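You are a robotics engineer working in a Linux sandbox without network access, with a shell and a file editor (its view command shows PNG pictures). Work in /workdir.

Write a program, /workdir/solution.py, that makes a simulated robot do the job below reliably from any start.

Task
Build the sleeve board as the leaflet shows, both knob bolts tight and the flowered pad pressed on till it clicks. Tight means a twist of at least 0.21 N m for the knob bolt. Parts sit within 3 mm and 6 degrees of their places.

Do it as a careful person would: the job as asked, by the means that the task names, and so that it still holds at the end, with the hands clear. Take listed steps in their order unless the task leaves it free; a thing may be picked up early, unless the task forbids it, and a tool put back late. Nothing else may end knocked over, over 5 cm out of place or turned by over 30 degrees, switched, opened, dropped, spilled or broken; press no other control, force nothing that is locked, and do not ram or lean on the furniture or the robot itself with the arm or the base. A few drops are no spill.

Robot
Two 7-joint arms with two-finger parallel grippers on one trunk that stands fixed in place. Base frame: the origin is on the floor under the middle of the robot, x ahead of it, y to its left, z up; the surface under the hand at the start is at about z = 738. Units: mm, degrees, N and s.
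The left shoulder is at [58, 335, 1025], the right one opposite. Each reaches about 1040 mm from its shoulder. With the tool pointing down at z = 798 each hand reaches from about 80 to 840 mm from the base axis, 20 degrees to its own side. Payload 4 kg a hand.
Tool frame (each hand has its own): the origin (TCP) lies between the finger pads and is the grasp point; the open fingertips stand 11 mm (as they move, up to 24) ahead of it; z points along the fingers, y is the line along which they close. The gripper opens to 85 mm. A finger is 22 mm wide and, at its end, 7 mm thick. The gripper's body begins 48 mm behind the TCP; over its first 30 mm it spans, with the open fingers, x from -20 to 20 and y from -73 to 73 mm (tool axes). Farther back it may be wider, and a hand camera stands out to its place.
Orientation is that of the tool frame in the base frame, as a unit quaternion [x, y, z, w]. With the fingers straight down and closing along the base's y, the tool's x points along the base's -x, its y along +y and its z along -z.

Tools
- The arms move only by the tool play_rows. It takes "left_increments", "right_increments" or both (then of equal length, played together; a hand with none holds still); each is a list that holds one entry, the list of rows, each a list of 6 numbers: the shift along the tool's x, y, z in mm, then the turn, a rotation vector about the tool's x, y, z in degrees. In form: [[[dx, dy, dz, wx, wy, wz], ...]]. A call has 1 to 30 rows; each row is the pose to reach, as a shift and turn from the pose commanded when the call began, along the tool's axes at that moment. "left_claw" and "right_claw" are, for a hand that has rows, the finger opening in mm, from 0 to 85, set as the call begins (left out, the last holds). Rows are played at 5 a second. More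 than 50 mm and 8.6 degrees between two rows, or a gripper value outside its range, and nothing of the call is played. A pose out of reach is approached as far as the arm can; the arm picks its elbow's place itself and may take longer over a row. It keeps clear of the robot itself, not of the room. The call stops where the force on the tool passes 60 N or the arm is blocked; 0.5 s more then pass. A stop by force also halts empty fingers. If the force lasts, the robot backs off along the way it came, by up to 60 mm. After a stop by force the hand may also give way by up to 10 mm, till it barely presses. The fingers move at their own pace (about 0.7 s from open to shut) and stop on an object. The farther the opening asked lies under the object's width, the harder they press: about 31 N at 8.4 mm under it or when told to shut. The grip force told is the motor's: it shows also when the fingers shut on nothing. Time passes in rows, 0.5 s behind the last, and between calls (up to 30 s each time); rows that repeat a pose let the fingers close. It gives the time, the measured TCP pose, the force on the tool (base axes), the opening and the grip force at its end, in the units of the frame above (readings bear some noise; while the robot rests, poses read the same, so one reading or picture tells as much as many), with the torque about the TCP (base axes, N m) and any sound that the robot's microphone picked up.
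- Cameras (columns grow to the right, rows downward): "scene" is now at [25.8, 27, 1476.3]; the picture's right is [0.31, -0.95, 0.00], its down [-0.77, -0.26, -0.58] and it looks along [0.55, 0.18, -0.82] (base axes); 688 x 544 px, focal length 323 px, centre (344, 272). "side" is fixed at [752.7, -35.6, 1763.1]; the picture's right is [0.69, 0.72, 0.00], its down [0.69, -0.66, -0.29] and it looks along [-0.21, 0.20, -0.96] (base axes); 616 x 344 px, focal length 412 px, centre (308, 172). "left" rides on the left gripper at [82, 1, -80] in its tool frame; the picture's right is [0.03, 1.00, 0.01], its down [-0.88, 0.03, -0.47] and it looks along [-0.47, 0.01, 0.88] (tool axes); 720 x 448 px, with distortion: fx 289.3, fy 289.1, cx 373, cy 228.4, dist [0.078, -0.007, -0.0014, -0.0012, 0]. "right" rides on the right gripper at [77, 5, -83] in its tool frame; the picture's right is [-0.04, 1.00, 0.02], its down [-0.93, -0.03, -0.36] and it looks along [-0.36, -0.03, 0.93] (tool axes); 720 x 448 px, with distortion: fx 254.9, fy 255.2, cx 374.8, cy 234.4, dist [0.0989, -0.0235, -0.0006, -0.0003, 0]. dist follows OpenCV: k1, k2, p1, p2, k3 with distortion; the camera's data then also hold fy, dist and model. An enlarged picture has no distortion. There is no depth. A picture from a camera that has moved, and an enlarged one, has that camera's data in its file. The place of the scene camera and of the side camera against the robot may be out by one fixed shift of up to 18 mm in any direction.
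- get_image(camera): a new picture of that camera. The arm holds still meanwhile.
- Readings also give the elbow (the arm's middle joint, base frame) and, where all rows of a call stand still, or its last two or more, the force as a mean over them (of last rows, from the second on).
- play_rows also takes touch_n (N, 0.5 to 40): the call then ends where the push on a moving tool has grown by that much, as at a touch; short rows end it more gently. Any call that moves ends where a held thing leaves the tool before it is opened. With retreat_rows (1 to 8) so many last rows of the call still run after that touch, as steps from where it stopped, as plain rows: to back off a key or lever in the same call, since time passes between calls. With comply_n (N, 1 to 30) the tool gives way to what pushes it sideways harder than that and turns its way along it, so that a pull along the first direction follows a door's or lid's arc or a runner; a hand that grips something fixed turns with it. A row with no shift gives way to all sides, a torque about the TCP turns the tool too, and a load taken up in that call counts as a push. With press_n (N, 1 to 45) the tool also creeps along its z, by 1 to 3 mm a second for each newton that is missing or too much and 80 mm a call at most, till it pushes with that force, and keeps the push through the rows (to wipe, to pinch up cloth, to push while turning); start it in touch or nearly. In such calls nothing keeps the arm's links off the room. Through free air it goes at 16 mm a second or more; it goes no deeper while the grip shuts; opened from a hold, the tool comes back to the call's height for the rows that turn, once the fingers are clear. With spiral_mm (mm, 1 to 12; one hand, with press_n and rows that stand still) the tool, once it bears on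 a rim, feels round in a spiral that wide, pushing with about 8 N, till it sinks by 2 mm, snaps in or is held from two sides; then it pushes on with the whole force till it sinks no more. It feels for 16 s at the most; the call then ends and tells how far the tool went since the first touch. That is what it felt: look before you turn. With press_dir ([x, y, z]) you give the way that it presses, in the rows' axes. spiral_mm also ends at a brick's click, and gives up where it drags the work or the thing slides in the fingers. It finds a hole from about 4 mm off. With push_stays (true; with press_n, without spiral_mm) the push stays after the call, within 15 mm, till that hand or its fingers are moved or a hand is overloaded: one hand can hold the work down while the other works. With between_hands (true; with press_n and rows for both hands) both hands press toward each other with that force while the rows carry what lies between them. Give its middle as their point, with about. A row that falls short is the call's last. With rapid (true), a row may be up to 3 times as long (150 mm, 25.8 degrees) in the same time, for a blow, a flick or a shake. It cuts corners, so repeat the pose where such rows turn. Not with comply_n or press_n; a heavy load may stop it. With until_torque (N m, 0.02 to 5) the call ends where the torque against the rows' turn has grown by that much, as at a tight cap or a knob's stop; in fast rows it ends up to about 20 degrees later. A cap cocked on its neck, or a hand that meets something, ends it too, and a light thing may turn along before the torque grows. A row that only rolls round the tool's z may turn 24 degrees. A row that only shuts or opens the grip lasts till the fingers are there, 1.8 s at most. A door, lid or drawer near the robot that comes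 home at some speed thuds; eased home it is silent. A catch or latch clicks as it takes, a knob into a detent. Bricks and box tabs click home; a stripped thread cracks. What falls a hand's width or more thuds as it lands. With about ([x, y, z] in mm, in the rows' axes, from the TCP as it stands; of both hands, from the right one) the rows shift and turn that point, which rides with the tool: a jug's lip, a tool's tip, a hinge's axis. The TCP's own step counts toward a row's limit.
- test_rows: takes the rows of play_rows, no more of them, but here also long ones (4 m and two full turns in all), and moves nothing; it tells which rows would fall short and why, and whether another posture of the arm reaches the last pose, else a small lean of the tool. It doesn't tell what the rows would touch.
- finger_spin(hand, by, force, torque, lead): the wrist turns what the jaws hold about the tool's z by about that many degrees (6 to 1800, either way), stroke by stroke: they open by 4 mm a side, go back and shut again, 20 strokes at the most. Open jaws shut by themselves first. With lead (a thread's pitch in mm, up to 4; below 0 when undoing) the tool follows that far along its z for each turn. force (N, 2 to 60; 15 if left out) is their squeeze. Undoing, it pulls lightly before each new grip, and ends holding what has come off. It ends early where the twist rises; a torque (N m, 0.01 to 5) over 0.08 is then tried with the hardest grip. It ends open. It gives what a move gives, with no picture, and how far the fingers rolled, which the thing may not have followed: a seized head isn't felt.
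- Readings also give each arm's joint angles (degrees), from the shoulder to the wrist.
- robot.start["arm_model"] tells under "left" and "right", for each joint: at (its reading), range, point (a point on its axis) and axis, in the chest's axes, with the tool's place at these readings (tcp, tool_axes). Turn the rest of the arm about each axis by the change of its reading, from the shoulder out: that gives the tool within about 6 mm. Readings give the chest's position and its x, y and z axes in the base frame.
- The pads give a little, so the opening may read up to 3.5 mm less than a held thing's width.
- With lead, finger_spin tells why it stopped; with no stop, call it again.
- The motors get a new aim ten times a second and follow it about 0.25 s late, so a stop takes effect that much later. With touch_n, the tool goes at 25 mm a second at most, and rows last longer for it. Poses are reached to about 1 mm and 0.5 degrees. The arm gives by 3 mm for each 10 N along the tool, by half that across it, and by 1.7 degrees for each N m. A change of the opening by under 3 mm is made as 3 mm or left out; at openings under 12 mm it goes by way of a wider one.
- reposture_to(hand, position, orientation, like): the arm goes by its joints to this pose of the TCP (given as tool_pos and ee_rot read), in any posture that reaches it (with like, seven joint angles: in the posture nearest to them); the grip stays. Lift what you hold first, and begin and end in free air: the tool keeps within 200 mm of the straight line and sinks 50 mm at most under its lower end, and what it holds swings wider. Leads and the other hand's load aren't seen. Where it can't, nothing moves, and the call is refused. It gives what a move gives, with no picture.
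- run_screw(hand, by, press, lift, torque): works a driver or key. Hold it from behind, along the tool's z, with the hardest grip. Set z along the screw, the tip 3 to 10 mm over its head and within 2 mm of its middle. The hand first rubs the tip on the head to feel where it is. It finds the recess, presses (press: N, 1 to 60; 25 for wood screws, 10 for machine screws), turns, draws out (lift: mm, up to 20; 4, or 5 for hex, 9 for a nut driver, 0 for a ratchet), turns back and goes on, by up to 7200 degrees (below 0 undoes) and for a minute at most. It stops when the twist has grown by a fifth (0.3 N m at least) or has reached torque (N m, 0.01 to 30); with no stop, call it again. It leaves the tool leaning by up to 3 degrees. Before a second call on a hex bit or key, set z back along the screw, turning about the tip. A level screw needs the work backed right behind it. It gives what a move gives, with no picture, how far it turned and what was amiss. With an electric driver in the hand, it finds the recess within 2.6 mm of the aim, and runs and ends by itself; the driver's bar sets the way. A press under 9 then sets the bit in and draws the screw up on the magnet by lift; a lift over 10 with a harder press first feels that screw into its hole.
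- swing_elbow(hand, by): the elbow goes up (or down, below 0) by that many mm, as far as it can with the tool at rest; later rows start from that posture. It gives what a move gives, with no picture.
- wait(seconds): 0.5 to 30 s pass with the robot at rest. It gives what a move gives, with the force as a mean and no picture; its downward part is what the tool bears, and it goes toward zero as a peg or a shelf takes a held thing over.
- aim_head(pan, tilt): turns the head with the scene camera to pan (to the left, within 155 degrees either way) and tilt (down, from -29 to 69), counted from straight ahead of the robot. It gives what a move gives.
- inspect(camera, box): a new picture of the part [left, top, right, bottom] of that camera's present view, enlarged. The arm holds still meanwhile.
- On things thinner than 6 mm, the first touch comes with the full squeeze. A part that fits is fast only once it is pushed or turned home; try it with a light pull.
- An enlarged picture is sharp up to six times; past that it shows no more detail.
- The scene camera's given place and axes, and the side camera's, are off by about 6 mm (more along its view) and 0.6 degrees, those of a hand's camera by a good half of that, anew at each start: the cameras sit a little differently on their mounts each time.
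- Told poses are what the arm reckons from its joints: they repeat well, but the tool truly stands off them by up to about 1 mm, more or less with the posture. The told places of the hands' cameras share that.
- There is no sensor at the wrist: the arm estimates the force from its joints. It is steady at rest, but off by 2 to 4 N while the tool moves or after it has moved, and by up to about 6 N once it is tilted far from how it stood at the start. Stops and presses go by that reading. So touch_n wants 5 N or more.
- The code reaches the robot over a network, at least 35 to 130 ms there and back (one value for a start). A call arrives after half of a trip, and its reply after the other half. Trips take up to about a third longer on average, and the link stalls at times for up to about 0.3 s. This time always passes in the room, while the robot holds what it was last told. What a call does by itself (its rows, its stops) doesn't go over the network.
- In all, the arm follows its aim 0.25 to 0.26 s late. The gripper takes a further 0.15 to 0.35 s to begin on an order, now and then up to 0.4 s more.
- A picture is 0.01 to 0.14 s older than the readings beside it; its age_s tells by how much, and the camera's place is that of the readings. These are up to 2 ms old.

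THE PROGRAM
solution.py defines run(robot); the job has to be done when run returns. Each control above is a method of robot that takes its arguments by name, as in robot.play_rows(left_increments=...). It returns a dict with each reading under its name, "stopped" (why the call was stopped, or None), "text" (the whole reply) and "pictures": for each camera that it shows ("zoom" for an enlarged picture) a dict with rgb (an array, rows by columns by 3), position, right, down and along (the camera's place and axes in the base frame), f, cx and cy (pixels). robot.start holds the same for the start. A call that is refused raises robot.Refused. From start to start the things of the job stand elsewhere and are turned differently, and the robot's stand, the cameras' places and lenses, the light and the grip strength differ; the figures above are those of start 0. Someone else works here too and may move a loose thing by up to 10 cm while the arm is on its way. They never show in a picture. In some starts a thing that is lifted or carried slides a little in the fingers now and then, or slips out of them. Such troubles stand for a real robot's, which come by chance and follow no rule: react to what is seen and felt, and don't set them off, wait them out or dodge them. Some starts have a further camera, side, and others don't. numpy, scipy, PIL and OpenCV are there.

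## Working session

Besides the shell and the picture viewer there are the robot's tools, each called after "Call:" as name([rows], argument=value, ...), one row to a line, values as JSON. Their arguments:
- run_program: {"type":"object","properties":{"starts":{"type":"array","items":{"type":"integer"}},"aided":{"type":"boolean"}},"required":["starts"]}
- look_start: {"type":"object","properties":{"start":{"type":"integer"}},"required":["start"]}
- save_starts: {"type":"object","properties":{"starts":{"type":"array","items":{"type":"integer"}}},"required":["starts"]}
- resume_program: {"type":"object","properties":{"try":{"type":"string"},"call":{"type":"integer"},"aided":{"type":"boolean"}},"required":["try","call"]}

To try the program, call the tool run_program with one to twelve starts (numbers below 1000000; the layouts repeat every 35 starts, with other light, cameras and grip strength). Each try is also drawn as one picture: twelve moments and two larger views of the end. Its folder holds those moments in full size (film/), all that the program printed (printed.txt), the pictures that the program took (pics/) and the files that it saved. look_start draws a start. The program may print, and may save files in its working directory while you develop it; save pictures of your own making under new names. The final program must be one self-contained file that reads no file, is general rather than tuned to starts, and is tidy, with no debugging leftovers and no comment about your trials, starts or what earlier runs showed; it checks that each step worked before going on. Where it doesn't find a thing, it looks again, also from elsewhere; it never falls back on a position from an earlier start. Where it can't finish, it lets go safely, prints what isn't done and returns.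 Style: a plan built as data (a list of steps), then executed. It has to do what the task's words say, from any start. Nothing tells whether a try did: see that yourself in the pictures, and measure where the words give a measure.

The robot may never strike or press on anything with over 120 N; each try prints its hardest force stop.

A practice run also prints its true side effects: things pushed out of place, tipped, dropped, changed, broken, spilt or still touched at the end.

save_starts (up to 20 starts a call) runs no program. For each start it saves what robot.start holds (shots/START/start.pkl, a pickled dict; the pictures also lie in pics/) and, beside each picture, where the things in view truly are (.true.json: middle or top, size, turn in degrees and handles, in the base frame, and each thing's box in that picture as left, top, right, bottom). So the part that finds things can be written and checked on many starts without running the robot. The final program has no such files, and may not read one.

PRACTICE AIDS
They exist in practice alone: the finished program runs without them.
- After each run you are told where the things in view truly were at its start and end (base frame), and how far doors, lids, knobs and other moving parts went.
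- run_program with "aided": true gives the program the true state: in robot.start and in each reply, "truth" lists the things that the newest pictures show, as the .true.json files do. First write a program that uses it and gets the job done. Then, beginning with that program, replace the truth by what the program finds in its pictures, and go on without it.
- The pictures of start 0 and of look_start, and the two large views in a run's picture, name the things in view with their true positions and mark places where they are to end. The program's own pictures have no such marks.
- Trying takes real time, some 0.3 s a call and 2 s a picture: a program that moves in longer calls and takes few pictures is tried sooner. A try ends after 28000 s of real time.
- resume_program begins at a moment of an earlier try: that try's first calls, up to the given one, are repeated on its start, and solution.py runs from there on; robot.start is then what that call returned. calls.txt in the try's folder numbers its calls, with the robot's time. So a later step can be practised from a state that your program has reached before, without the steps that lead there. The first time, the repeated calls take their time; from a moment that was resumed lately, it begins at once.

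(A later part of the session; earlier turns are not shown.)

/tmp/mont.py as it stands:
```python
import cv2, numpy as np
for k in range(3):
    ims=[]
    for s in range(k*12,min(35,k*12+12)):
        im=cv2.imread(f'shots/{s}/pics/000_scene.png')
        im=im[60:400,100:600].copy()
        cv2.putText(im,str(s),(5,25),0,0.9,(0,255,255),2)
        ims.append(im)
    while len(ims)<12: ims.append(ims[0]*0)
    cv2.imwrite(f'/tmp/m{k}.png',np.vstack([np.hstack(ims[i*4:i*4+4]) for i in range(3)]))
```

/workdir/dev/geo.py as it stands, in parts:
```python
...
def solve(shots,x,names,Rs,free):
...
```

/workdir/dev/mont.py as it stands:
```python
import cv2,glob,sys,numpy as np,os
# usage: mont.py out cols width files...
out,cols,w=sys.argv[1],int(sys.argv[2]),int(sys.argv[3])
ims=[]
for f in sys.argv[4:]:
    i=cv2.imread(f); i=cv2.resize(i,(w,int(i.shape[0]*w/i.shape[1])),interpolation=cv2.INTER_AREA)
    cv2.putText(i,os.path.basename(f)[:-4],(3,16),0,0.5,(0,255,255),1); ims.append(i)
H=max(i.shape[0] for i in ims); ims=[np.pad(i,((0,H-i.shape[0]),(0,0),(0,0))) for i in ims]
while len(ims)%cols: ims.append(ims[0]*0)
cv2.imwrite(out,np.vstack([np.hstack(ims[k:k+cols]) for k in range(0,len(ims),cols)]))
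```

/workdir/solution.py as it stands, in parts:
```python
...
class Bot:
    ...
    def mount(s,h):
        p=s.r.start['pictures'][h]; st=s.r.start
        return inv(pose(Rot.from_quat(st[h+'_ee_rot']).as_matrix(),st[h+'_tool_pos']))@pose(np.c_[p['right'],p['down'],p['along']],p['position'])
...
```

```bash
mkdir -p /workdir/src && cd /workdir && cat > src/10_math.py <<'E'
"""Builds the sleeve board: dowels, riser, dowels, board, washers, knob bolts, pad.

Every part has a wire model that is fitted to the edges in the pictures. The job is the list
PLAN at the end of this file; each step is carried out, checked and, if need be, tried again.
Lengths are in mm, angles in degrees, poses are 4 x 4 matrices in the robot's base frame.
"""
import itertools
from dataclasses import dataclass

import cv2
import numpy as np
from scipy.spatial import ConvexHull
from scipy.spatial.transform import Rotation

X, Y, Z = np.eye(3)


class Trouble(Exception):
    """A step went otherwise than planned; it may be tried again."""


# ---------------------------------------------------------------- geometry

def norm(v):
    return np.linalg.norm(v, axis=-1)


def unit(v):
    v = np.asarray(v, float)
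    return v / np.maximum(norm(v), 1e-9)[..., None]


def rot(vector):
    return cv2.Rodrigues(np.radians(np.asarray(vector, float)))[0]


def rotvec(R):
    return Rotation.from_matrix(R[:3, :3]).as_rotvec(degrees=True)


def pose(R=np.eye(3), p=(0, 0, 0)):
    T = np.eye(4)
    T[:3, :3], T[:3, 3] = R, p
    return T


def inverse(T):
    return pose(T[:3, :3].T, -T[:3, :3].T @ T[:3, 3])


def apply(T, points):
    return np.asarray(points, float) @ T[:3, :3].T + T[:3, 3]


def shifted(T, by):
    return pose(T[:3, :3], T[:3, 3] + by)


def turned(T, vector, about):
    """T turned by a rotation vector round the point `about`."""
    R = rot(vector)
    return pose(R, about - R @ about) @ T


def heading(v):
    return np.degrees(np.arctan2(v[1], v[0]))


def towards(angle):
    return np.array([np.cos(np.radians(angle)), np.sin(np.radians(angle)), 0])


def wrap(angle):
    return (angle + 180) % 360 - 180


def angle_between(a, b):
    return np.degrees(np.arccos(np.clip(unit(a) @ unit(b), -1, 1)))


def swing(a, b):
    """The shortest turn that takes direction a to direction b."""
    return unit(np.cross(a, b)) * angle_between(a, b)


def flat(x, y, z, yaw=0.0):
    return pose(rot(Z * yaw), (x, y, z))


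def downward(yaw, lean=(0, 0, 0)):
    """Tool axes: fingers down, camera side at `yaw`, then leant by a level rotation vector."""
    return rot(lean) @ rot(Z * yaw) @ np.diag([1.0, -1, -1])


def yaw_and_lean(T):
    lean = swing(-Z, T[:3, 2])
    return heading(rot(-lean) @ T[:3, 0]), lean


def spread(limit, step):
    """Values from -limit to limit, the small ones first."""
    count = int(limit / step + 1e-6)
    return sorted(np.arange(-count, count + 1) * float(step), key=abs)
E
cat > src/20_shapes.py <<'E'
# ---------------------------------------------------------------- the kit
# Nominal sizes. The whole kit shares one scale, which is measured on the plank. The long parts
# have their origin under the first bolt hole and x along their length, so that in the finished
# board their frames differ only in height.

BOLT_HOLES, DOWEL_HOLES, STUDS = (0, 60), (30, 125), (160, 280)
PLANK_H, RISER_H, BOARD_H, PAD_H, WASHER_H, DOWEL_H = 18, 60, 16, 18, 3, 40
SHAFT_L, KNOB_H, KNOB_R, STUD_H = 88, 18, 15, 8
PAD_ENDS = (88, 328)
WASHER_POSTS = ((-35, 0, 42), (35, 0, 42))


def circle(x, y, r, corners=24):
    t = np.arange(corners) * 2 * np.pi / corners
    r *= 1 + (np.pi / corners) ** 2 / 3
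    return np.c_[x + r * np.cos(t), y + r * np.sin(t)]


def outline(x0, x1, w0, w1, r0, r1, inset=0.0):
    """A trapezoid from x0 (width w0, corner radius r0) to x1 (w1, r1)."""
    slope = np.arctan2((w0 - w1) / 2, x1 - x0)
    side = []
    for x, r, start, end in ((x1 - r1, r1, 0, np.pi / 2 - slope), (x0 + r0, r0, np.pi / 2 - slope, np.pi)):
        y = w0 / 2 - (x - x0) * np.tan(slope) - r / np.cos(slope)
        t = np.linspace(start, end, 6)
        side.extend(np.c_[x + (r - inset) * np.cos(t), y + (r - inset) * np.sin(t)])
    return np.vstack([side, np.array(side[::-1]) * (1, -1)])


def at_height(xy, z):
    return np.c_[xy, np.full(len(xy), float(z))]


def prism(xy, z0, z1):
    return np.vstack([at_height(xy, z0), at_height(xy, z1)])


def lathed(profile, x=0.0, y=0.0):
    return np.vstack([at_height(circle(x, y, r), z) for z, r in profile])


def box(xs, ys, zs):
    return np.array(list(itertools.product(xs, ys, zs)), float)


class Solid:
    """A convex body. Its silhouette is matched with the pictures if `drawn`."""

    def __init__(self, corners, drawn=True):
        self.corners, self.drawn = corners, drawn
        self.planes = np.unique(ConvexHull(corners).equations.round(4), axis=0)
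        self.centre = (corners.min(0) + corners.max(0)) / 2
        self.radius = norm(corners - self.centre).max()

    def heights(self, points):
        return points @ self.planes[:, :3].T + self.planes[:, 3]

    def hides(self, eye, points, skin):
        """Which lines of sight from `eye` to `points` pass deeper than `skin` through the body."""
        hidden = norm(np.cross(unit(points - eye), self.centre - eye)) < self.radius - skin
        start = self.heights(eye) + skin
        change = self.heights(points[hidden]) + skin - start
        change[np.abs(change) < 1e-9] = 1e-9
        share = -start / change
        enters = np.where(change < 0, share, 0).max(1, initial=0)
        leaves = np.where(change > 0, share, 1).min(1, initial=1)
        hidden[hidden] = enters < leaves
        return hidden


class Shape:
    """Solids, and rings: sharp edges that lie on their upper faces."""

    def __init__(self, solids, rings=(), is_round=False):
        self.solids, self.rings, self.is_round = solids, rings, is_round
        corners = np.vstack([solid.corners for solid in solids])
        self.low, self.high = corners.min(0), corners.max(0)
        self.centre = (self.low + self.high) / 2
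        self.radius = norm(corners - self.centre).max()


def holes(places, r, z, y=0.0):
    return [at_height(circle(x, y, r), z) for x in places]


def kit_shapes():
    plank = outline(-40, 340, 100.1, 100.1, 15, 15)
    riser = outline(-22, 155.6, 43.6, 43.6, 11.2, 11.2)
    board = outline(-30, 330, 76, 42.2, 18, 18)
    stand = outline(-80, 80, 150, 150, 5, 5)
    pad = [at_height(outline(*PAD_ENDS, 64.4, 41.5, 15.3, 18.8, inset), z)
           for z, inset in ((0, 0), (11.4, 0), (13.9, 0.5), (16.1, 1.9), (17.5, 4.1), (PAD_H, 6.6))]
    stud = ((BOARD_H, 3.75), (BOARD_H + STUD_H - 1.3, 3.75), (BOARD_H + STUD_H - 0.3, 2.75))
    return {
        "plank": Shape([Solid(prism(plank, 0, PLANK_H))],
                       [at_height(plank, PLANK_H), *holes(DOWEL_HOLES, 6.15, PLANK_H),
                        *holes(BOLT_HOLES, 5.7, PLANK_H), *holes(BOLT_HOLES, 3.25, PLANK_H)]),
        "riser": Shape([Solid(prism(riser, 0.4, RISER_H - 0.4))],
                       holes(DOWEL_HOLES, 6.45, RISER_H - 0.4) + holes(BOLT_HOLES, 3.8, RISER_H - 0.4)),
        "board": Shape([Solid(prism(board, 0, BOARD_H))] + [Solid(lathed(stud, x)) for x in STUDS],
                       [at_height(board, BOARD_H), *holes(DOWEL_HOLES, 6.15, BOARD_H),
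                        *holes(BOLT_HOLES, 3.5, BOARD_H)]),
        "pad": Shape([Solid(np.vstack(pad))]),
        "stand": Shape([Solid(prism(stand, 0, 30))]
                       + [Solid(lathed(((30, 6), (z, 6)), x, y), False) for x, y, z in WASHER_POSTS],
                       holes((-60, -20, 20, 60), 6.75, 30, -45) + holes((-35, 35), 3.45, 30, 50.4)),
        "dowel": Shape([Solid(lathed(((0, 4.6), (1.5, 5.9), (DOWEL_H - 1.5, 5.9), (DOWEL_H, 4.6))))],
                       is_round=True),
        "washer": Shape([Solid(lathed(((0, 12), (WASHER_H, 12))))],
                        holes([0], 12, WASHER_H) + holes([0], 3.35, WASHER_H), True),
        "bolt": Shape([Solid(lathed(((0, 2.3), (0.8, 2.9), (SHAFT_L, 2.9)))),
                       Solid(lathed(((SHAFT_L, KNOB_R), (SHAFT_L + KNOB_H, KNOB_R))), False)], is_round=True),
    }


SHAPES = kit_shapes()


@dataclass(eq=False)
class Thing:
    kind: str
    shape: Shape
    pose: np.ndarray
    scale: float = 1.0

    def point(self, local):
        return apply(self.pose, np.asarray(local, float) * self.scale)

    def local(self, points):
        return apply(inverse(self.pose), points) / self.scale

    @property
    def centre(self):
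        return self.point(self.shape.centre)

    @property
    def tilt(self):
        return angle_between(self.pose[:3, 2], Z)

    def at(self, new_pose):
        return Thing(self.kind, self.shape, new_pose, self.scale)

    def distance(self, points):
        """A lower bound of each point's distance from the thing, negative inside it."""
        local = self.local(points)
        gap = norm(np.maximum(np.maximum(self.shape.low - local, local - self.shape.high), 0))
        near = gap < 20
        if near.any():
            exact = np.min([solid.heights(local[near]).max(1) for solid in self.shape.solids], axis=0)
            gap[near] = np.where(gap[near] > 0, np.maximum(exact, gap[near]), exact)
        return gap * self.scale

    def hides(self, eye, points, skin):
        eye, points = self.local(eye), self.local(points)
        return np.any([solid.hides(eye, points, skin) for solid in self.shape.solids], axis=0)


def fingertip(opening):
    """How far the fingertips stand ahead of the tool's origin; they swing on links."""
    return 11 + 0.94 * (np.sqrt(57.15 ** 2 - (opening / 2 - 4.9) ** 2) - 43.04)


def hand_boxes(opening, camera):
    """The gripper and the wrist as (x, y, z) ranges in the tool frame; the camera comes last."""
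    tip, half = fingertip(opening), opening / 2
    boxes = []
    for side in (-1, 1):
        boxes += [((-11, 11), (side * half, side * (half + 7.5)), (tip - 22, tip)),
                  ((-11, 11), (side * half, side * (half + 16)), (tip - 40, tip - 22)),
                  ((-19, 19), (side * half, side * (half * 0.6 + 44)), (-50, tip - 40))]
    return boxes + [((-30, 30), (-72, 72), (-80, -50)), ((-42, 42), (-60, 60), (-140, -80)),
                    ((-46, 85), (-48, 48), (-175, -135)), ((-46, 46), (-46, 46), (-350, -175)),
                    ((35, camera[0] + 24), (camera[1] - 20, camera[1] + 20), (camera[2] - 40, camera[2] + 10))]
E
cat > src/30_fit.py <<'E'
# ---------------------------------------------------------------- fitting models to pictures

EDGE = 0.02   # change of log colour per pixel from which an edge counts fully


def told_pose(picture):
    u, _, vt = np.linalg.svd(np.c_[picture["right"], picture["down"], picture["along"]])
    return pose(u @ vt, picture["position"])


def sample(image, pixels):
    """The image at pixels (..., 2), interpolated; zero outside."""
    grid = pixels.reshape(-1, pixels.shape[-2], 2).astype(np.float32)
    return cv2.remap(image, grid, None, cv2.INTER_LINEAR).reshape(*pixels.shape[:-1], -1)


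class View:
    """A picture without distortion, and the pose of its camera, good to about `slack` mm."""

    def __init__(self, picture, correction, slack, hands):
        self.rgb, self.f = picture["rgb"], picture["f"]
        self.middle = np.array([picture["cx"], picture["cy"]]) - 0.5
        self.size = np.array(self.rgb.shape[1::-1])
        self.told = told_pose(picture)
        self.pose = self.told @ correction
        self.slack, self.hands = slack, hands
        red, green, blue = np.log(cv2.GaussianBlur(self.rgb.astype(np.float32), (0, 0), 1.0) + 25).transpose(2, 0, 1)
        self.colour = np.dstack([(red + green + blue) / 3, red - blue, green - (red + blue) / 2])
        dx, dy = (cv2.Sobel(self.colour, cv2.CV_32F, *order, scale=1 / 8) for order in ((1, 0), (0, 1)))
        xx, yy, xy = (dx * dx).sum(2), (dy * dy).sum(2), (dx * dy).sum(2)
        self.directions = np.dstack([xx - yy, 2 * xy]) / (xx + yy + EDGE ** 2)[..., None]

    @property
    def eye(self):
        return self.pose[:3, 3]

    def project(self, points):
        local = (points - self.eye) @ self.pose[:3, :3]
        return local[..., :2] / np.maximum(local[..., 2:], 5) * self.f + self.middle

    def pixel_size(self, point):
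        return max((point - self.eye) @ self.pose[:3, 2], 60) / self.f

    def on_level(self, pixels, z):
        """Where the lines of sight through pixels meet the level z."""
        rays = np.insert((pixels - self.middle) / self.f, 2, 1, axis=-1) @ self.pose[:3, :3].T
        return self.eye + rays * (z - self.eye[2]) / np.minimum(rays[..., 2:], -1e-3)

    def shows(self, points, others=()):
        """Which points lie in the picture with no hand or other thing in front of them."""
        pixels = self.project(points)
        shown = np.all((pixels > 4) & (pixels < self.size - 5), axis=1)
        for thing in (*self.hands, *others):
            if shown.any():
                shown[shown] = ~thing.hides(self.eye, points[shown], -0.6 if thing.kind == "hand" else 0.7)
        return shown

    def contour(self, thing, others=(), spacing=4):
        """Points on the thing's visible edges, and the edges' directions there."""
        loops = [thing.point(ring) for ring in thing.shape.rings]
        for solid in thing.shape.solids:
            if solid.drawn:
                corners = thing.point(solid.corners)
                hull = cv2.convexHull(self.project(corners).astype(np.float32), returnPoints=False)
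                loops.append(corners[hull[:, 0]])
        step = spacing * self.pixel_size(thing.centre)
        points, tangents = [], []
        for loop in loops:
            sides = np.roll(loop, -1, axis=0) - loop
            run = np.r_[0, np.cumsum(norm(sides))]
            count = int(np.clip(run[-1] / step, 10, 1200 / spacing))
            along = (np.arange(count) + 0.5) * run[-1] / count
            side = np.searchsorted(run, along) - 1
            tangents.append(unit(sides[side]))
            points.append(loop[side] + tangents[-1] * (along - run[side])[:, None])
        points, tangents = np.vstack(points), np.vstack(tangents)
        shown = self.shows(points, [thing, *(other for other in others if other is not thing)])
        return points[shown], tangents[shown]

    def normals(self, points, tangents):
        along = unit(self.project(points + 0.1 * tangents) - self.project(points))
        return np.stack([along[..., 1], -along[..., 0]], axis=-1)

    def agreement(self, points, tangents, blur):
        """From -1 to 1 for each point: whether the picture has an edge there that runs its way."""
        field = self.directions
        if blur > 1:
            field = cv2.GaussianBlur(field, (0, 0), blur) * np.float32(np.hypot(1, blur / 2.5))
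        nx, ny = np.moveaxis(self.normals(points, tangents), -1, 0)
        seen = sample(field, self.project(points))
        return np.clip(seen[..., 0] * (nx * nx - ny * ny) + seen[..., 1] * 2 * nx * ny, -1, 1)

    def nearest_edges(self, points, tangents, reach):
        """Searches across the contour: the normals, the edges' offsets in pixels, and their weights."""
        pixels, normals = self.project(points), self.normals(points, tangents)
        steps = np.arange(-np.ceil(reach) - 1, np.ceil(reach) + 1.1, 0.5)
        line = np.clip(pixels[:, None] + normals[:, None] * steps[:, None], 0, self.size - 1)
        profile = sample(self.colour, line)
        slope = norm(profile[:, 2:] - profile[:, :-2])
        before, here, after = slope[:, :-2], slope[:, 1:-1], slope[:, 2:]
        steps = steps[2:-2]
        merit = (here >= before) * (here >= after) * np.sqrt(here) * np.exp(-0.7 * (steps / reach) ** 2)
        best = np.arange(len(points)), merit.argmax(1)
        bend = np.minimum(before[best] - 2 * here[best] + after[best], -1e-9)
        offsets = steps[best[1]] + np.clip(0.25 * (before[best] - after[best]) / bend, -0.5, 0.5)
        return normals, offsets, (merit[best] > 0) * np.clip(1.4 * here[best] / EDGE - 0.25, 0, 1)


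def match(thing, views, others=()):
    """The share of the thing's visible contour that the pictures bear out."""
    found = []
    for view in views:
        points, tangents = view.contour(thing, others)
        if len(points):
            near = max(1.2, 0.35 / view.pixel_size(thing.centre))
            _, offsets, weights = view.nearest_edges(points, tangents, 2 * near)
            found.extend((np.abs(offsets) < near) & (weights > 0.15))
    return float(np.mean(found)) if len(found) > 12 else 0.0


def best_pose(thing, views, poses, tolerance, others=()):
    """Sets the thing to that of several nearby poses whose edges agree best with the pictures."""
    poses = np.array(poses)
    moves = poses @ inverse(thing.pose)
    scores = []
    for view in views:
        points, tangents = view.contour(thing, others, spacing=8)
        if len(points) > 5:
            turns = moves[:, :3, :3].transpose(0, 2, 1)
            blur = 0.6 * tolerance / view.pixel_size(thing.centre)
            scores.append(view.agreement(points @ turns + moves[:, None, :3, 3], tangents @ turns, blur).mean(1))
    if not scores:
        return 0.0
    scores = np.mean(scores, axis=0)
    thing.pose = poses[scores.argmax()]
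    return float(scores.max())


def search(thing, views, reach, turn, others=(), axes=np.eye(3), pivot=None):
    """A search over shifts along the first two `axes` and turns about the third, coarse to fine."""
    a, b, c = axes
    while True:
        step = reach / 4
        turn_step = max(np.degrees(step / thing.shape.radius), turn / 6)
        about = thing.centre if pivot is None else pivot
        turns = [turned(thing.pose, c * angle, about) for angle in spread(turn, turn_step)]
        poses = [shifted(T, a * i + b * j) for T in turns for i in spread(reach, step) for j in spread(reach, step)]
        score = best_pose(thing, views, poses, step, others)
        if step < 0.7:
            return score
        reach, turn = 1.5 * step, min(turn, 1.5 * turn_step)


@dataclass
class Body:
    """Things that move as one in a fit, and how freely: along and about `axes`, round `pivot`."""
    things: list
    shift: tuple
    turn: tuple
    axes: np.ndarray = None
    pivot: np.ndarray = None


def fit(bodies, views, others=(), reaches=(1.5, 1.0, 0.6, 0.4, 0.3), scale=0.0, mount=(0.0, 0.0)):
    """Moves the bodies till their contours lie on the pictures' edges.

    Each view may shift by its slack. `scale` frees the size of the things, `mount` the seat
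    (mm, degrees) of the one camera that took all the views. `reaches` is how far edges are
    sought in each round.
    """
    freedom = np.concatenate([np.r_[body.shift, np.radians(body.turn)] for body in bodies]
                             + [[view.slack] * 3 for view in views]
                             + [[mount[0]] * 3, [np.radians(mount[1])] * 3, [scale]])
    first_view = 6 * len(bodies)
    others = list({*others, *(thing for body in bodies for thing in body.things)})
    axes = [np.eye(3) if body.axes is None else body.axes for body in bodies]
    total = np.zeros(len(freedom))
    for reach in reaches:
        pivots = [body.things[0].centre if body.pivot is None else body.pivot for body in bodies]
        rows, misses, trust, widths = [], [], [], []
        for (v, view), (b, body) in itertools.product(enumerate(views), enumerate(bodies)):
            for thing in body.things:
                points, tangents = view.contour(thing, others)
                if not len(points):
                    continue
                pixels = max(reach / view.pixel_size(points.mean(0)), 1.5 + reach)
                normals, offsets, weights = view.nearest_edges(points, tangents, pixels)
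                local = apply(inverse(view.pose), points)
                slant = (normals * local[:, :2]).sum(1) / local[:, 2]
                in_camera = np.c_[normals, -slant] * view.f / local[:, 2:]
                pull, lever = in_camera @ view.pose[:3, :3].T, points - pivots[b]
                row = np.zeros((len(points), len(freedom)))
                row[:, 6 * b:6 * b + 6] = np.c_[pull @ axes[b], np.cross(lever, pull) @ axes[b]]
                row[:, first_view + 3 * v:first_view + 3 * v + 3] = -pull
                row[:, -7:] = np.c_[-in_camera, -np.cross(local, in_camera), (pull * lever).sum(1)]
                rows.append(row * freedom)
                misses.append(offsets)
                trust.append(weights)
                widths.append(np.full(len(points), 0.45 * pixels))
        if not rows:
            return
        rows, misses, trust, widths = map(np.concatenate, (rows, misses, trust, widths))
        step = np.zeros(len(freedom))
        for leniency in (2.0, 1.4, 1.0, 1.0):
            weights = trust / (1 + ((misses - rows @ step) / (leniency * widths)) ** 2) ** 2
            step = np.linalg.solve(rows.T @ (rows * weights[:, None]) + np.eye(len(step)),
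                                   rows.T @ (weights * misses) - total)
        total += step
        step = step * freedom
        for b, body in enumerate(bodies):
            shift, turn = axes[b] @ step[6 * b:6 * b + 3], axes[b] @ np.degrees(step[6 * b + 3:6 * b + 6])
            for thing in body.things:
                growth = step[-1] * (thing.pose[:3, 3] - pivots[b])
                thing.pose = shifted(turned(thing.pose, turn, pivots[b]), shift + growth)
                thing.scale *= 1 + step[-1]
        for v, view in enumerate(views):
            view.pose = shifted(view.pose, step[first_view + 3 * v:first_view + 3 * v + 3])
            view.pose = view.pose @ pose(rot(np.degrees(step[-4:-1])), step[-7:-4])
E
cat > dev/exp_base.py <<'E'
import pickle,time
class Bot:
    def __init__(s,robot,corr):
        s.r=robot; s.st=robot.start; s.n=0; s.corr={h:pose(rot(c[3:]),c[:3]) for h,c in corr.items()}; s.corr['scene']=np.eye(4); s.views=[]; s.cam={}
        for h in('left','right','scene'):
            p=s.call('get_image',camera=h)['pictures'][h]; s.cam[h]=(inverse(s.T(h))@told_pose(p),p['f'],p['cx'],p['cy'],p['rgb'].shape)
    def call(s,name,**k):
        s.n+=1; r=getattr(s.r,name)(**k)
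        if 'left_tool_pos' in r: s.st=r
        if 'truth' in r: s.truth=r['truth']
        return r
    def T(s,h): return np.eye(4) if h=='scene' else pose(Rotation.from_quat(s.st[h+'_ee_rot']).as_matrix(),s.st[h+'_tool_pos'])
    def move(s,h,T,step=40,turn=8,claw=None,hold=0,way=0,**k):
        T0=s.T(h); (y0,l0),(y1,l1)=yaw_and_lean(T0),yaw_and_lean(T); c=0
        dy=wrap(y1-y0)
        j7=s.st[h+'_joint angles'][6]+dy*(-1 if h=='left' else 1)
        if abs(j7)>175: dy-=360*np.sign(dy)
        n=max(1,int(np.ceil(max(norm(T[:3,3]-T0[:3,3])/step,(abs(dy)+norm(l1-l0))/turn))))
        P=[pose(downward(y0+dy*i/n,l0+(l1-l0)*i/n),T0[:3,3]+(T[:3,3]-T0[:3,3])*i/n) for i in range(1,n+1)]+[T]*hold
        for a in range(0,len(P),20):
            I=inverse(s.T(h)); kk={h+'_increments':[[[*map(float,(I@p)[:3,3]),*map(float,rotvec(I@p))] for p in P[a:a+20]]],**k}
            if claw is not None: kk[h+'_claw']=claw
            r=s.call('play_rows',**kk)
            if r['stopped']: break
        return r
    def settle(s,h,T,n=3):
        o=[]
        for i in range(n+1):
            e=s.T(h)[:3,3]-T[:3,3]; a=norm(rotvec(inverse(T)@s.T(h))); o.append('%.2f/%.2f'%(norm(e),a))
            if i==n or (norm(e)<0.2 and a<0.15): break
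            s.move(h,T)
        print('  settle',o)
    def still(s,h,n=1,claw=None,**k):
        kk={h+'_increments':[[[0]*6]*n],**k}
        if claw is not None: kk[h+'_claw']=claw
        return s.call('play_rows',**kk)
    def view(s,h,P,z):
        M,f,cx,cy,(H,W,_)=s.cam[h]; q=apply(inverse(s.T(h)@M),P); u=f*q[0]/q[2]+cx; v=f*q[1]/q[2]+cy
        w,hh=W/2/z,H/2/z; u=np.clip(u,w,W-w); v=np.clip(v,hh,H-hh)
        p=s.call('inspect',camera=h,box=[float(x) for x in(u-w,v-hh,u+w,v+hh)])['pictures']['zoom']
        hands=[Thing('hand',Shape([Solid(box(*b)) for b in hand_boxes(s.st[a+'_opening'],s.cam[a][0][:3,3])[:(-1 if a==h else None)]]),s.T(a)) for a in('left','right')]
        v=View(p,s.corr[h],15 if h=='scene' else .2,hands); v.n=s.n; s.views.append((s.n,h,p,s.st)); return v
    def draw(s,v,things):
        im=v.rgb.copy()
        for t in things:
            for a,b in v.project(v.contour(t,things)[0]): im[int(round(b)),int(round(a))]=(0,255,0)
        cv2.imwrite('fit_%03d.png'%v.n,im[:,:,::-1])
    def brief(s,h,tag=''):
        r=s.st
        ex=[l for l in r['text'].split('\n') if not l.startswith(('left_','right_','chest','head pan','clock','left joints','right joints'))]
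        print(s.n,tag,r.get('clock'),r[h+'_tool_pos'],'F',r[h+'_ft_force'],'M',r[h+'_torque'],'o',r[h+'_opening'],r[h+'_gripper_force'],ex)
    def tr(s,name): return [(t['centre'],t['yaw'],t['tilt'],t['foot_top_z']) for t in s.truth if name in t['name']]
    def save(s): pickle.dump(s.views,open('views.pkl','wb'))
np.set_printoptions(precision=2,suppress=True,linewidth=200)
CORR0={'left':[-0.48,-0.01,3.86,-0.09,-0.02,-0.29],'right':[-4.17,-1.4,-9.06,-0.13,0,0.05]}
S=0.99; TZ=737.2
def mk(k,x,y,yaw=0,z=TZ): return Thing(k,SHAPES[k],flat(x,y,z,yaw),S)
def show(t): return '%s %s yaw %.2f tilt %.2f'%(t.kind,t.pose[:3,3],heading(t.pose[:3,0]),t.tilt)
E
cat > dev/e1.py <<'E'
def run(robot):
    b=Bot(robot,CORR0); h='left'
    plank=mk('plank',508.39,295.58,-67.28)
    b.move('right',pose(downward(0),[300,-500,1000]))
    v=b.view('left',plank.centre,1); print(v.f,v.middle,v.size)
    R=downward(-20)
    b.move(h,pose(R,[400,380,900])); 
    for o in (85,40,0):
        b.move(h,pose(R,[400,380,TZ+fingertip(o)+8]),claw=o,hold=4)
        b.move(h,pose(R,[400,380,TZ+fingertip(o)-8]),step=1,touch_n=6); b.brief(h,'touch exp %.1f'%(TZ+fingertip(o)))
        b.call('wait',seconds=0.5); b.brief(h,'wait')
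        b.move(h,pose(R,[400,380,TZ+50])); b.brief(h,'up50 exp %.1f'%(TZ+50))
    for (x,y,z),hx,mode in (((364,172,TZ),30,0),((617,87,TZ+18*S),125,1)):
        d=mk('dowel',x,y,0,z)
        b.move(h,pose(R,[*b.T(h)[:2,3],880])); b.move(h,pose(R,[x,y,880]),claw=40); b.move(h,pose(R,[x,y,z+80]))
        v=b.view(h,d.centre,4); sc=search(d,[v],6,0); fit([Body([d],(3,3,0.1),(0,0,0))],[v]); print(show(d),sc,match(d,[v])); b.draw(v,[d])
        G=pose(R,d.point([0,0,24])+Z*fingertip(12))
        b.move(h,G,step=15); b.settle(h,G); b.still(h,1,claw=0); b.brief(h,'grip'); rel=inverse(b.T(h))@d.pose
        b.move(h,shifted(G,Z*70),step=20)
        goal=lambda dz:pose(d.pose[:3,:3],plank.point([hx,0,18])+Z*dz)@inverse(rel)
        b.move(h,goal(55)); b.move(h,goal(6),step=20); 
        d2=d.at(b.T(h)@rel); v=b.view(h,plank.point([hx,0,25]),2.5); search(plank,[v],3,1,[d2]); fit([Body([plank],(3,3,.1),(0,0,1))],[v],[d2]); print(show(plank),match(plank,[v],[d2]),match(d2,[v])); b.draw(v,[plank,d2])
        b.move(h,goal(2)); b.settle(h,goal(2)); b.brief(h,'over; rim at %.1f'%goal(0)[2,3])
        if mode==0:
            b.move(h,goal(-18),step=1,touch_n=8); b.brief(h,'touch')
            for n in (10,20,30,40): b.still(h,6,press_n=n); b.brief(h,'press%d'%n)
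        else:
            b.still(h,10,press_n=30,spiral_mm=3); b.brief(h,'spiral')
        b.still(h,1,claw=30); b.brief(h,'open'); b.move(h,goal(40)); b.view(h,plank.point([hx,0,25]),1); print(b.tr('dowel'),b.tr('plank'))
        top=plank.point([hx,0,18+27]); b.still(h,1,claw=0); b.move(h,pose(R,top+Z*30)); b.still(h,12,press_n=45); b.brief(h,'push top');  b.move(h,goal(40))
        v=b.view(h,plank.point([hx,0,25]),2.5); d2=d.at(pose(p=plank.point([hx,0,4]))); best_pose(d2,[v],[shifted(d2.pose,Z*k) for k in spread(8,.5)],.5,[plank]); print(show(d2),b.tr('dowel')); b.draw(v,[plank,d2])
    b.save()
E
cat src/10* src/20* src/30* dev/exp_base.py dev/e1.py > solution.py
```

```text
(no output)
```

Call:
run_program(starts=[0], aided=true)

```text
start 0: the program ran to its end; ended at 102 s after 76 calls; force stops 0; side effects: none; picture: runs/007_start0/film.png
truly, at the start (base frame, mm): base plank middle [566.0, 159.0, 746.0], turned -67.0 degrees; riser block middle [447.0, 490.0, 767.0], turned -141.0 degrees; tapered board middle [600.0, 473.0, 749.0], turned 112.0 degrees; dowel middle [743.0, -50.0, 757.0], turned -92.0 degrees; dowel middle [364.0, 172.0, 757.0], turned -148.0 degrees; dowel middle [617.0, 87.0, 775.0], turned 103.0 degrees; dowel middle [595.0, -228.0, 757.0], turned -29.0 degrees; washer middle [634.0, -88.0, 781.0], turned 88.0 degrees; washer middle [653.0, -154.0, 781.0], turned -77.0 degrees; flowered pad middle [412.0, 210.0, 746.0], turned 108.0 degrees; knob bolt middle [432.0, 11.0, 747.0], turned -177.0 degrees; knob bolt middle [487.0, -98.0, 747.0], turned 92.0 degrees; hardware stand middle [643.0, -121.0, 761.0], turned -74.0 degrees; leaflet middle [876.0, 276.0, 877.0], turned -79.0 degrees
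truly, at the end (base frame, mm): base plank middle [565.0, 159.0, 746.0], turned -67.0 degrees; riser block middle [443.0, 487.0, 767.0], turned -147.0 degrees; tapered board middle [600.0, 473.0, 749.0], turned 112.0 degrees; dowel middle [743.0, -50.0, 757.0], turned -92.0 degrees; dowel middle [521.0, 268.0, 766.0], turned -153.0 degrees; dowel middle [556.0, 182.0, 766.0], turned 111.0 degrees; dowel middle [595.0, -228.0, 757.0], turned -29.0 degrees; washer middle [634.0, -88.0, 781.0], turned 88.0 degrees; washer middle [653.0, -154.0, 781.0], turned -77.0 degrees; flowered pad middle [412.0, 209.0, 746.0], turned 108.0 degrees; knob bolt middle [432.0, 11.0, 747.0], turned -177.0 degrees; knob bolt middle [487.0, -98.0, 747.0], turned 92.0 degrees; hardware stand middle [643.0, -121.0, 761.0], turned -74.0 degrees; leaflet middle [876.0, 276.0, 877.0], turned -79.0 degrees
9.2] M [-0.38, 0.06, 0.12] o 11.6 30.8 []
40 press20 51.8 [522.5, 267.6, 796.5] F [-1.3, 2.2, 18.6] M [-0.17, -0.06, -0.03] o 11.6 30.9 []
41 press30 53.5 [523.7, 267.0, 788.0] F [0.0, 1.7, 25.6] M [-0.29, 0.12, 0.04] o 11.6 30.9 []
42 press40 55.3 [523.7, 267.0, 779.7] F [-5.8, 2.8, 41.5] M [-0.3, 0.49, 0.12] o 11.6 30.6 []
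43 open 57.3 [523.5, 267.3, 779.6] F [0.1, 2.9, -0.2] M [-0.54, 0.07, 0.15] o 30.4 0.0 []
[([743.0, -50.0, 757.0], -92.0, 0, [737.0, 777.0]), ([522.0, 268.0, 766.0], -154.0, 9, [745.0, 787.0]), ([617.0, 87.0, 775.0], 103.0, 0, [755.0, 795.0]), ([595.0, -228.0, 757.0], -29.0, 0, [737.0, 777.0])] [([565.0, 159.0, 746.0], -67.0, 0, [737.0, 755.0])]
48 push top 63.4 [520.5, 268.0, 809.4] F [-12.7, 3.1, 44.5] M [-0.14, 0.45, 0.15] o 0.0 21.2 []
dowel [520.04 268.35 737.19] yaw 0.00 tilt 0.00 [([743.0, -50.0, 757.0], -92.0, 0, [737.0, 777.0]), ([522.0, 268.0, 766.0], -153.0, 9, [745.0, 787.0]), ([617.0, 87.0, 775.0], 103.0, 0, [755.0, 795.0]), ([595.0, -228.0, 757.0], -29.0, 0, [737.0, 777.0])]
dowel [617.28  87.03 755.01] yaw 0.00 tilt 0.00 0.7711871748908343 0.9653465346534653
  settle ['1.12/0.17', '0.27/0.23', '0.43/0.59', '1.13/0.23']
59 grip 75.7 [617.3, 87.2, 804.1] F [0.7, 1.5, 1.0] M [-0.44, 0.26, -0.06] o 11.6 30.4 []
plank [508.42 295.75 737.28] yaw -67.28 tilt 0.00 0.994475138121547 0.868421052631579
  settle ['0.42/0.00', '0.83/0.00', '0.96/0.00', '0.61/0.00']
67 over; rim at 804.2 84.1 [556.6, 181.8, 805.7] F [1.0, 1.2, -0.8] M [-0.24, 0.19, -0.01] o 11.6 30.6 []
68 spiral 93.3 [556.4, 181.6, 779.7] F [0.4, 0.3, 1.9] M [-0.07, 0.26, -0.04] o 11.6 30.0 ['the left tool went since the first touch: [-0.1, -0.3, -22.2]', 'stopped in row 10 (left hand): it sank and bears again, or is held from two sides; the commanded pose is now the measured one']
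69 open 94.7 [556.4, 181.6, 779.7] F [0.6, 0.8, 1.7] M [-0.16, 0.17, 0.01] o 30.4 0.1 []
[([743.0, -50.0, 757.0], -92.0, 0, [737.0, 777.0]), ([521.0, 268.0, 766.0], -153.0, 9, [745.0, 787.0]), ([556.0, 181.0, 768.0], 112.0, 2, [748.0, 788.0]), ([595.0, -228.0, 757.0], -29.0, 0, [737.0, 777.0])] [([565.0, 159.0, 746.0], -67.0, 0, [737.0, 755.0])]
74 push top 101.2 [560.2, 179.9, 810.0] F [-7.1, 4.0, 45.4] M [-0.12, 0.5, 0.01] o 0.0 21.4 []
dowel [556.22 181.6  741.24] yaw 0.00 tilt 0.00 [([743.0, -50.0, 757.0], -92.0, 0, [737.0, 777.0]), ([521.0, 268.0, 766.0], -153.0, 9, [745.0, 787.0]), ([556.0, 182.0, 766.0], 111.0, 3, [746.0, 787.0]), ([595.0, -228.0, 757.0], -29.0, 0, [737.0, 777.0])]
```

```bash
cd /workdir; d=$(ls -d runs/* | tail -1); cat $d/printed.txt | cut -c1-420; python3 dev/mont.py /tmp/a.png 3 600 $d/fit*.png
```

```text
302.5 [365.3 227.9] [720 450]
10 touch exp 748.2 15.4 [403.9, 378.3, 759.8] F [0.3, 0.0, 0.2] M [-0.19, 0.22, -0.09] o 85.2 0.0 ["stopped in row 5 (left hand): the force on the tool changed by as much as was asked; the commanded pose now lies on the row's line, as far along as the tool got"]
11 wait 16.5 [404.0, 378.7, 760.2] F [-0.1, 0.7, 1.0] M [-0.2, 0.12, -0.13] o 85.2 0.1 []
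12 up50 exp 787.2 17.3 [400.1, 380.1, 787.3] F [-1.4, 0.6, 0.5] M [-0.27, -0.21, -0.01] o 85.2 0.1 []
14 touch exp 759.6 20.0 [404.9, 380.5, 773.1] F [0.4, 1.6, 0.6] M [-0.36, 0.22, -0.13] o 40.0 0.0 ["stopped in row 3 (left hand): the force on the tool changed by as much as was asked; the commanded pose now lies on the row's line, as far along as the tool got"]
15 wait 21.1 [404.8, 380.7, 773.2] F [0.1, 1.5, 0.4] M [-0.35, 0.15, -0.14] o 40.0 0.1 []
16 up50 exp 787.2 21.8 [399.9, 380.6, 787.4] F [0.3, 1.7, 1.1] M [-0.34, 0.09, -0.02] o 40.0 0.1 []
18 touch exp 761.3 26.4 [400.2, 379.6, 761.6] F [0.8, 1.2, 0.1] M [-0.3, 0.19, -0.03] o 0.0 23.4 ["stopped in row 12 (left hand): the force on the tool changed by as much as was asked; the commanded pose now lies on the row's line, as far along as the tool got"]
19 wait 27.4 [400.2, 379.6, 761.7] F [0.3, 0.9, -0.2] M [-0.24, 0.02, -0.04] o 0.0 23.3 []
20 up50 exp 787.2 28.2 [399.9, 380.1, 787.5] F [1.4, 1.0, 0.2] M [-0.12, 0.19, 0.15] o 0.0 24.6 []
dowel [364.59 171.66 737.23] yaw 0.00 tilt 0.00 0.8563361161908343 0.9504950495049505
  settle ['0.75/0.08', '0.83/0.14', '0.38/0.46', '0.40/0.40']
29 grip 37.4 [364.5, 171.8, 785.5] F [2.0, 1.0, 1.4] M [-0.22, 0.37, -0.13] o 11.6 30.9 []
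plank [508.59 295.76 737.23] yaw -67.33 tilt 0.00 0.9896907216494846 0.8591549295774648
  settle ['0.31/0.32', '0.99/0.26', '1.06/0.54', '0.68/0.40']
37 over; rim at 803.3 45.0 [520.5, 268.1, 805.2] F [-0.8, 1.0, 2.3] M [-0.12, -0.12, 0.07] o 11.6 31.0 []
38 touch 48.2 [521.0, 268.0, 798.9] F [0.6, 2.3, -0.1] M [-0.33, 0.07, 0.08] o 11.6 30.8 ["stopped in row 13 (left hand): the force on the tool changed by as much as was asked; the commanded pose now lies on the row's line, as far along as the tool got"]
39 press10 50.0 [520.8, 268.0, 798.9] F [0.0, 1.8, 9.2] M [-0.38, 0.06, 0.12] o 11.6 30.8 []
40 press20 51.8 [522.5, 267.6, 796.5] F [-1.3, 2.2, 18.6] M [-0.17, -0.06, -0.03] o 11.6 30.9 []
41 press30 53.5 [523.7, 267.0, 788.0] F [0.0, 1.7, 25.6] M [-0.29, 0.12, 0.04] o 11.6 30.9 []
42 press40 55.3 [523.7, 267.0, 779.7] F [-5.8, 2.8, 41.5] M [-0.3, 0.49, 0.12] o 11.6 30.6 []
43 open 57.3 [523.5, 267.3, 779.6] F [0.1, 2.9, -0.2] M [-0.54, 0.07, 0.15] o 30.4 0.0 []
[([743.0, -50.0, 757.0], -92.0, 0, [737.0, 777.0]), ([522.0, 268.0, 766.0], -154.0, 9, [745.0, 787.0]), ([617.0, 87.0, 775.0], 103.0, 0, [755.0, 795.0]), ([595.0, -228.0, 757.0], -29.0, 0, [737.0, 777.0])] [([565.0, 159.0, 746.0], -67.0, 0, [737.0, 755.0])]
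48 push top 63.4 [520.5, 268.0, 809.4] F [-12.7, 3.1, 44.5] M [-0.14, 0.45, 0.15] o 0.0 21.2 []
dowel [520.04 268.35 737.19] yaw 0.00 tilt 0.00 [([743.0, -50.0, 757.0], -92.0, 0, [737.0, 777.0]), ([522.0, 268.0, 766.0], -153.0, 9, [745.0, 787.0]), ([617.0, 87.0, 775.0], 103.0, 0, [755.0, 795.0]), ([595.0, -228.0, 757.0], -29.0, 0, [737.0, 777.0])]
dowel [617.28  87.03 755.01] yaw 0.00 tilt 0.00 0.7711871748908343 0.9653465346534653
  settle ['1.12/0.17', '0.27/0.23', '0.43/0.59', '1.13/0.23']
59 grip 75.7 [617.3, 87.2, 804.1] F [0.7, 1.5, 1.0] M [-0.44, 0.26, -0.06] o 11.6 30.4 []
plank [508.42 295.75 737.28] yaw -67.28 tilt 0.00 0.994475138121547 0.868421052631579
  settle ['0.42/0.00', '0.83/0.00', '0.96/0.00', '0.61/0.00']
67 over; rim at 804.2 84.1 [556.6, 181.8, 805.7] F [1.0, 1.2, -0.8] M [-0.24, 0.19, -0.01] o 11.6 30.6 []
68 spiral 93.3 [556.4, 181.6, 779.7] F [0.4, 0.3, 1.9] M [-0.07, 0.26, -0.04] o 11.6 30.0 ['the left tool went since the first touch: [-0.1, -0.3, -22.2]', 'stopped in row 10 (left hand): it sank and bears again, or is held from two sides; the commanded pose is now the measured one']
69 open 94.7 [556.4, 181.6, 779.7] F [0.6, 0.8, 1.7] M [-0.16, 0.17, 0.01] o 30.4 0.1 []
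[([743.0, -50.0, 757.0], -92.0, 0, [737.0, 777.0]), ([521.0, 268.0, 766.0], -153.0, 9, [745.0, 787.0]), ([556.0, 181.0, 768.0], 112.0, 2, [748.0, 788.0]), ([595.0, -228.0, 757.0], -29.0, 0, [737.0, 777.0])] [([565.0, 159.0, 746.0], -67.0, 0, [737.0, 755.0])]
74 push top 101.2 [560.2, 179.9, 810.0] F [-7.1, 4.0, 45.4] M [-0.12, 0.5, 0.01] o 0.0 21.4 []
dowel [556.22 181.6  741.24] yaw 0.00 tilt 0.00 [([743.0, -50.0, 757.0], -92.0, 0, [737.0, 777.0]), ([521.0, 268.0, 766.0], -153.0, 9, [745.0, 787.0]), ([556.0, 182.0, 766.0], 111.0, 3, [746.0, 787.0]), ([595.0, -228.0, 757.0], -29.0, 0, [737.0, 777.0])]
```

View /tmp/a.png

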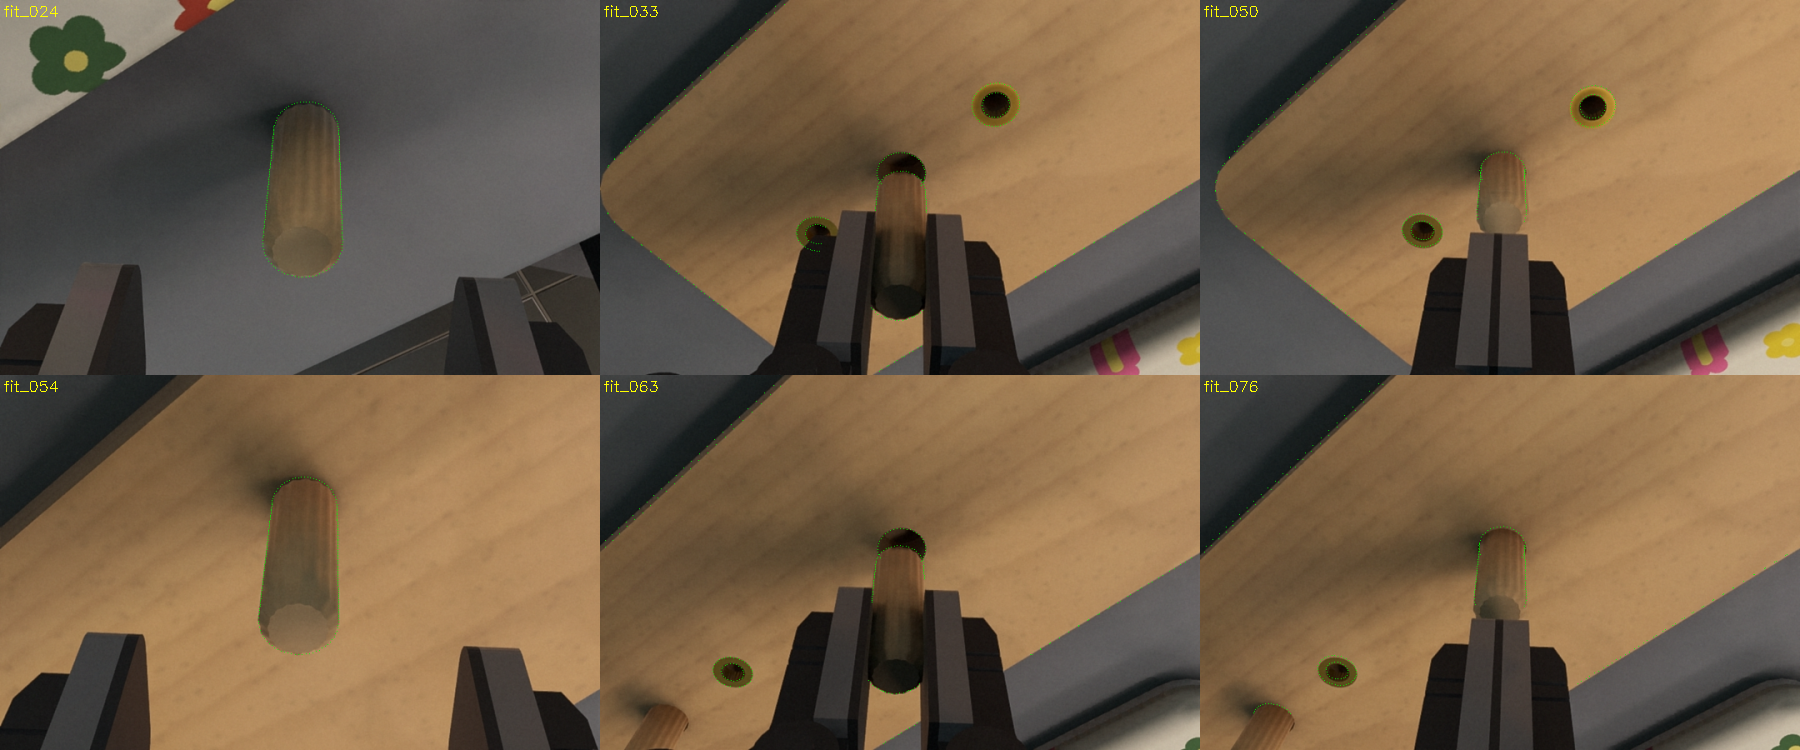

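```bash
cd /workdir; cat > dev/e2.py <<'E'
def run(robot):
    b=Bot(robot,CORR0); h='left'
    plank=mk('plank',508.39,295.58,-67.28); riser=mk('riser',497.94,531,-141.15); board=mk('board',655.13,335.57,111.73)
    b.move('right',pose(downward(0),[300,-500,1000]))
    R=downward(-20)
    for t,x,z in((plank,30,18),(riser,30,60),(board,30,16),(plank,0,18)):
        P=t.point([x,0,z]); M=b.cam[h][0]
        b.move(h,pose(R,P+[22,0,170]-R@M[:3,3]+Z*30)); b.move(h,pose(R,P+[22,0,125]-R@M[:3,3]))
        v=b.view(h,P,6); c=v.project(P).astype(int); im=cv2.resize(v.rgb[c[1]-100:c[1]+100,c[0]-100:c[0]+100],None,fx=2,fy=2); im=(255*(im/im.max())**0.5).astype(np.uint8)
        for d in(0,10,20,30):
            for a,bb in (v.project(t.point(at_height(circle(x,0,6.15),z-d)))-c+100.5)*2: cv2.circle(im,(int(a),int(bb)),1,(0,255,0),-1)
        cv2.imwrite('fit_%03d.png'%b.n,im[:,:,::-1])
    # repeatability of moves
    b.move(h,pose(R,[450,200,900]))
    def rows(r,**k): b.call('play_rows',left_increments=[r],**k); return np.r_[b.T(h)[:3,3]-[450,200,900],rotvec(b.T(h)[:3,:3]@R.T)]
    print('still',[rows([[0]*6]*2) for i in range(3)])
    for name,r in (('outback',[[0,0,-5,0,0,0],[0]*6]),('outback hold',[[0,0,-5,0,0,0]]+[[0]*6]*4),('tiny',[[0,0,-.05,0,0,0],[0]*6]),('small',[[0,0,-.4,0,0,0],[0]*6])):
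        a=np.array([rows(r) for i in range(8)]); print(name,a.mean(0),a.std(0))
    for dx in (.02,.05,.1,.2,.3):
        print(dx,[rows([[dx,0,0,0,0,0]])[:3] for i in range(5)])
    print('ramp',[rows([[.05*k,0,0,0,0,0] for k in range(1,11)])[:3] for i in range(5)])
    # look at the other gripper
    b.move(h,pose(downward(0),[450,200,900])); b.move('right',pose(downward(90,[70,0,0]),[450,-50,930]))
    for az,o in((0,85),(-90,85),(-90,30),(-90,0)):
        b.move(h,pose(downward(az),[450,200,900]),claw=o,hold=5); v=b.view('right',[450,200,990],1.3); im=v.rgb.copy()
        for so in v.hands[0].shape.solids: cv2.polylines(im,[cv2.convexHull(v.project(v.hands[0].point(so.corners)).round().astype(np.int32))],True,(0,255,0),1)
        cv2.imwrite('fit_%03d.png'%b.n,im[:,135:585,::-1])
    b.save()
E
cat src/10* src/20* src/30* dev/exp_base.py dev/e2.py > solution.py
```

```text
(no output)
```

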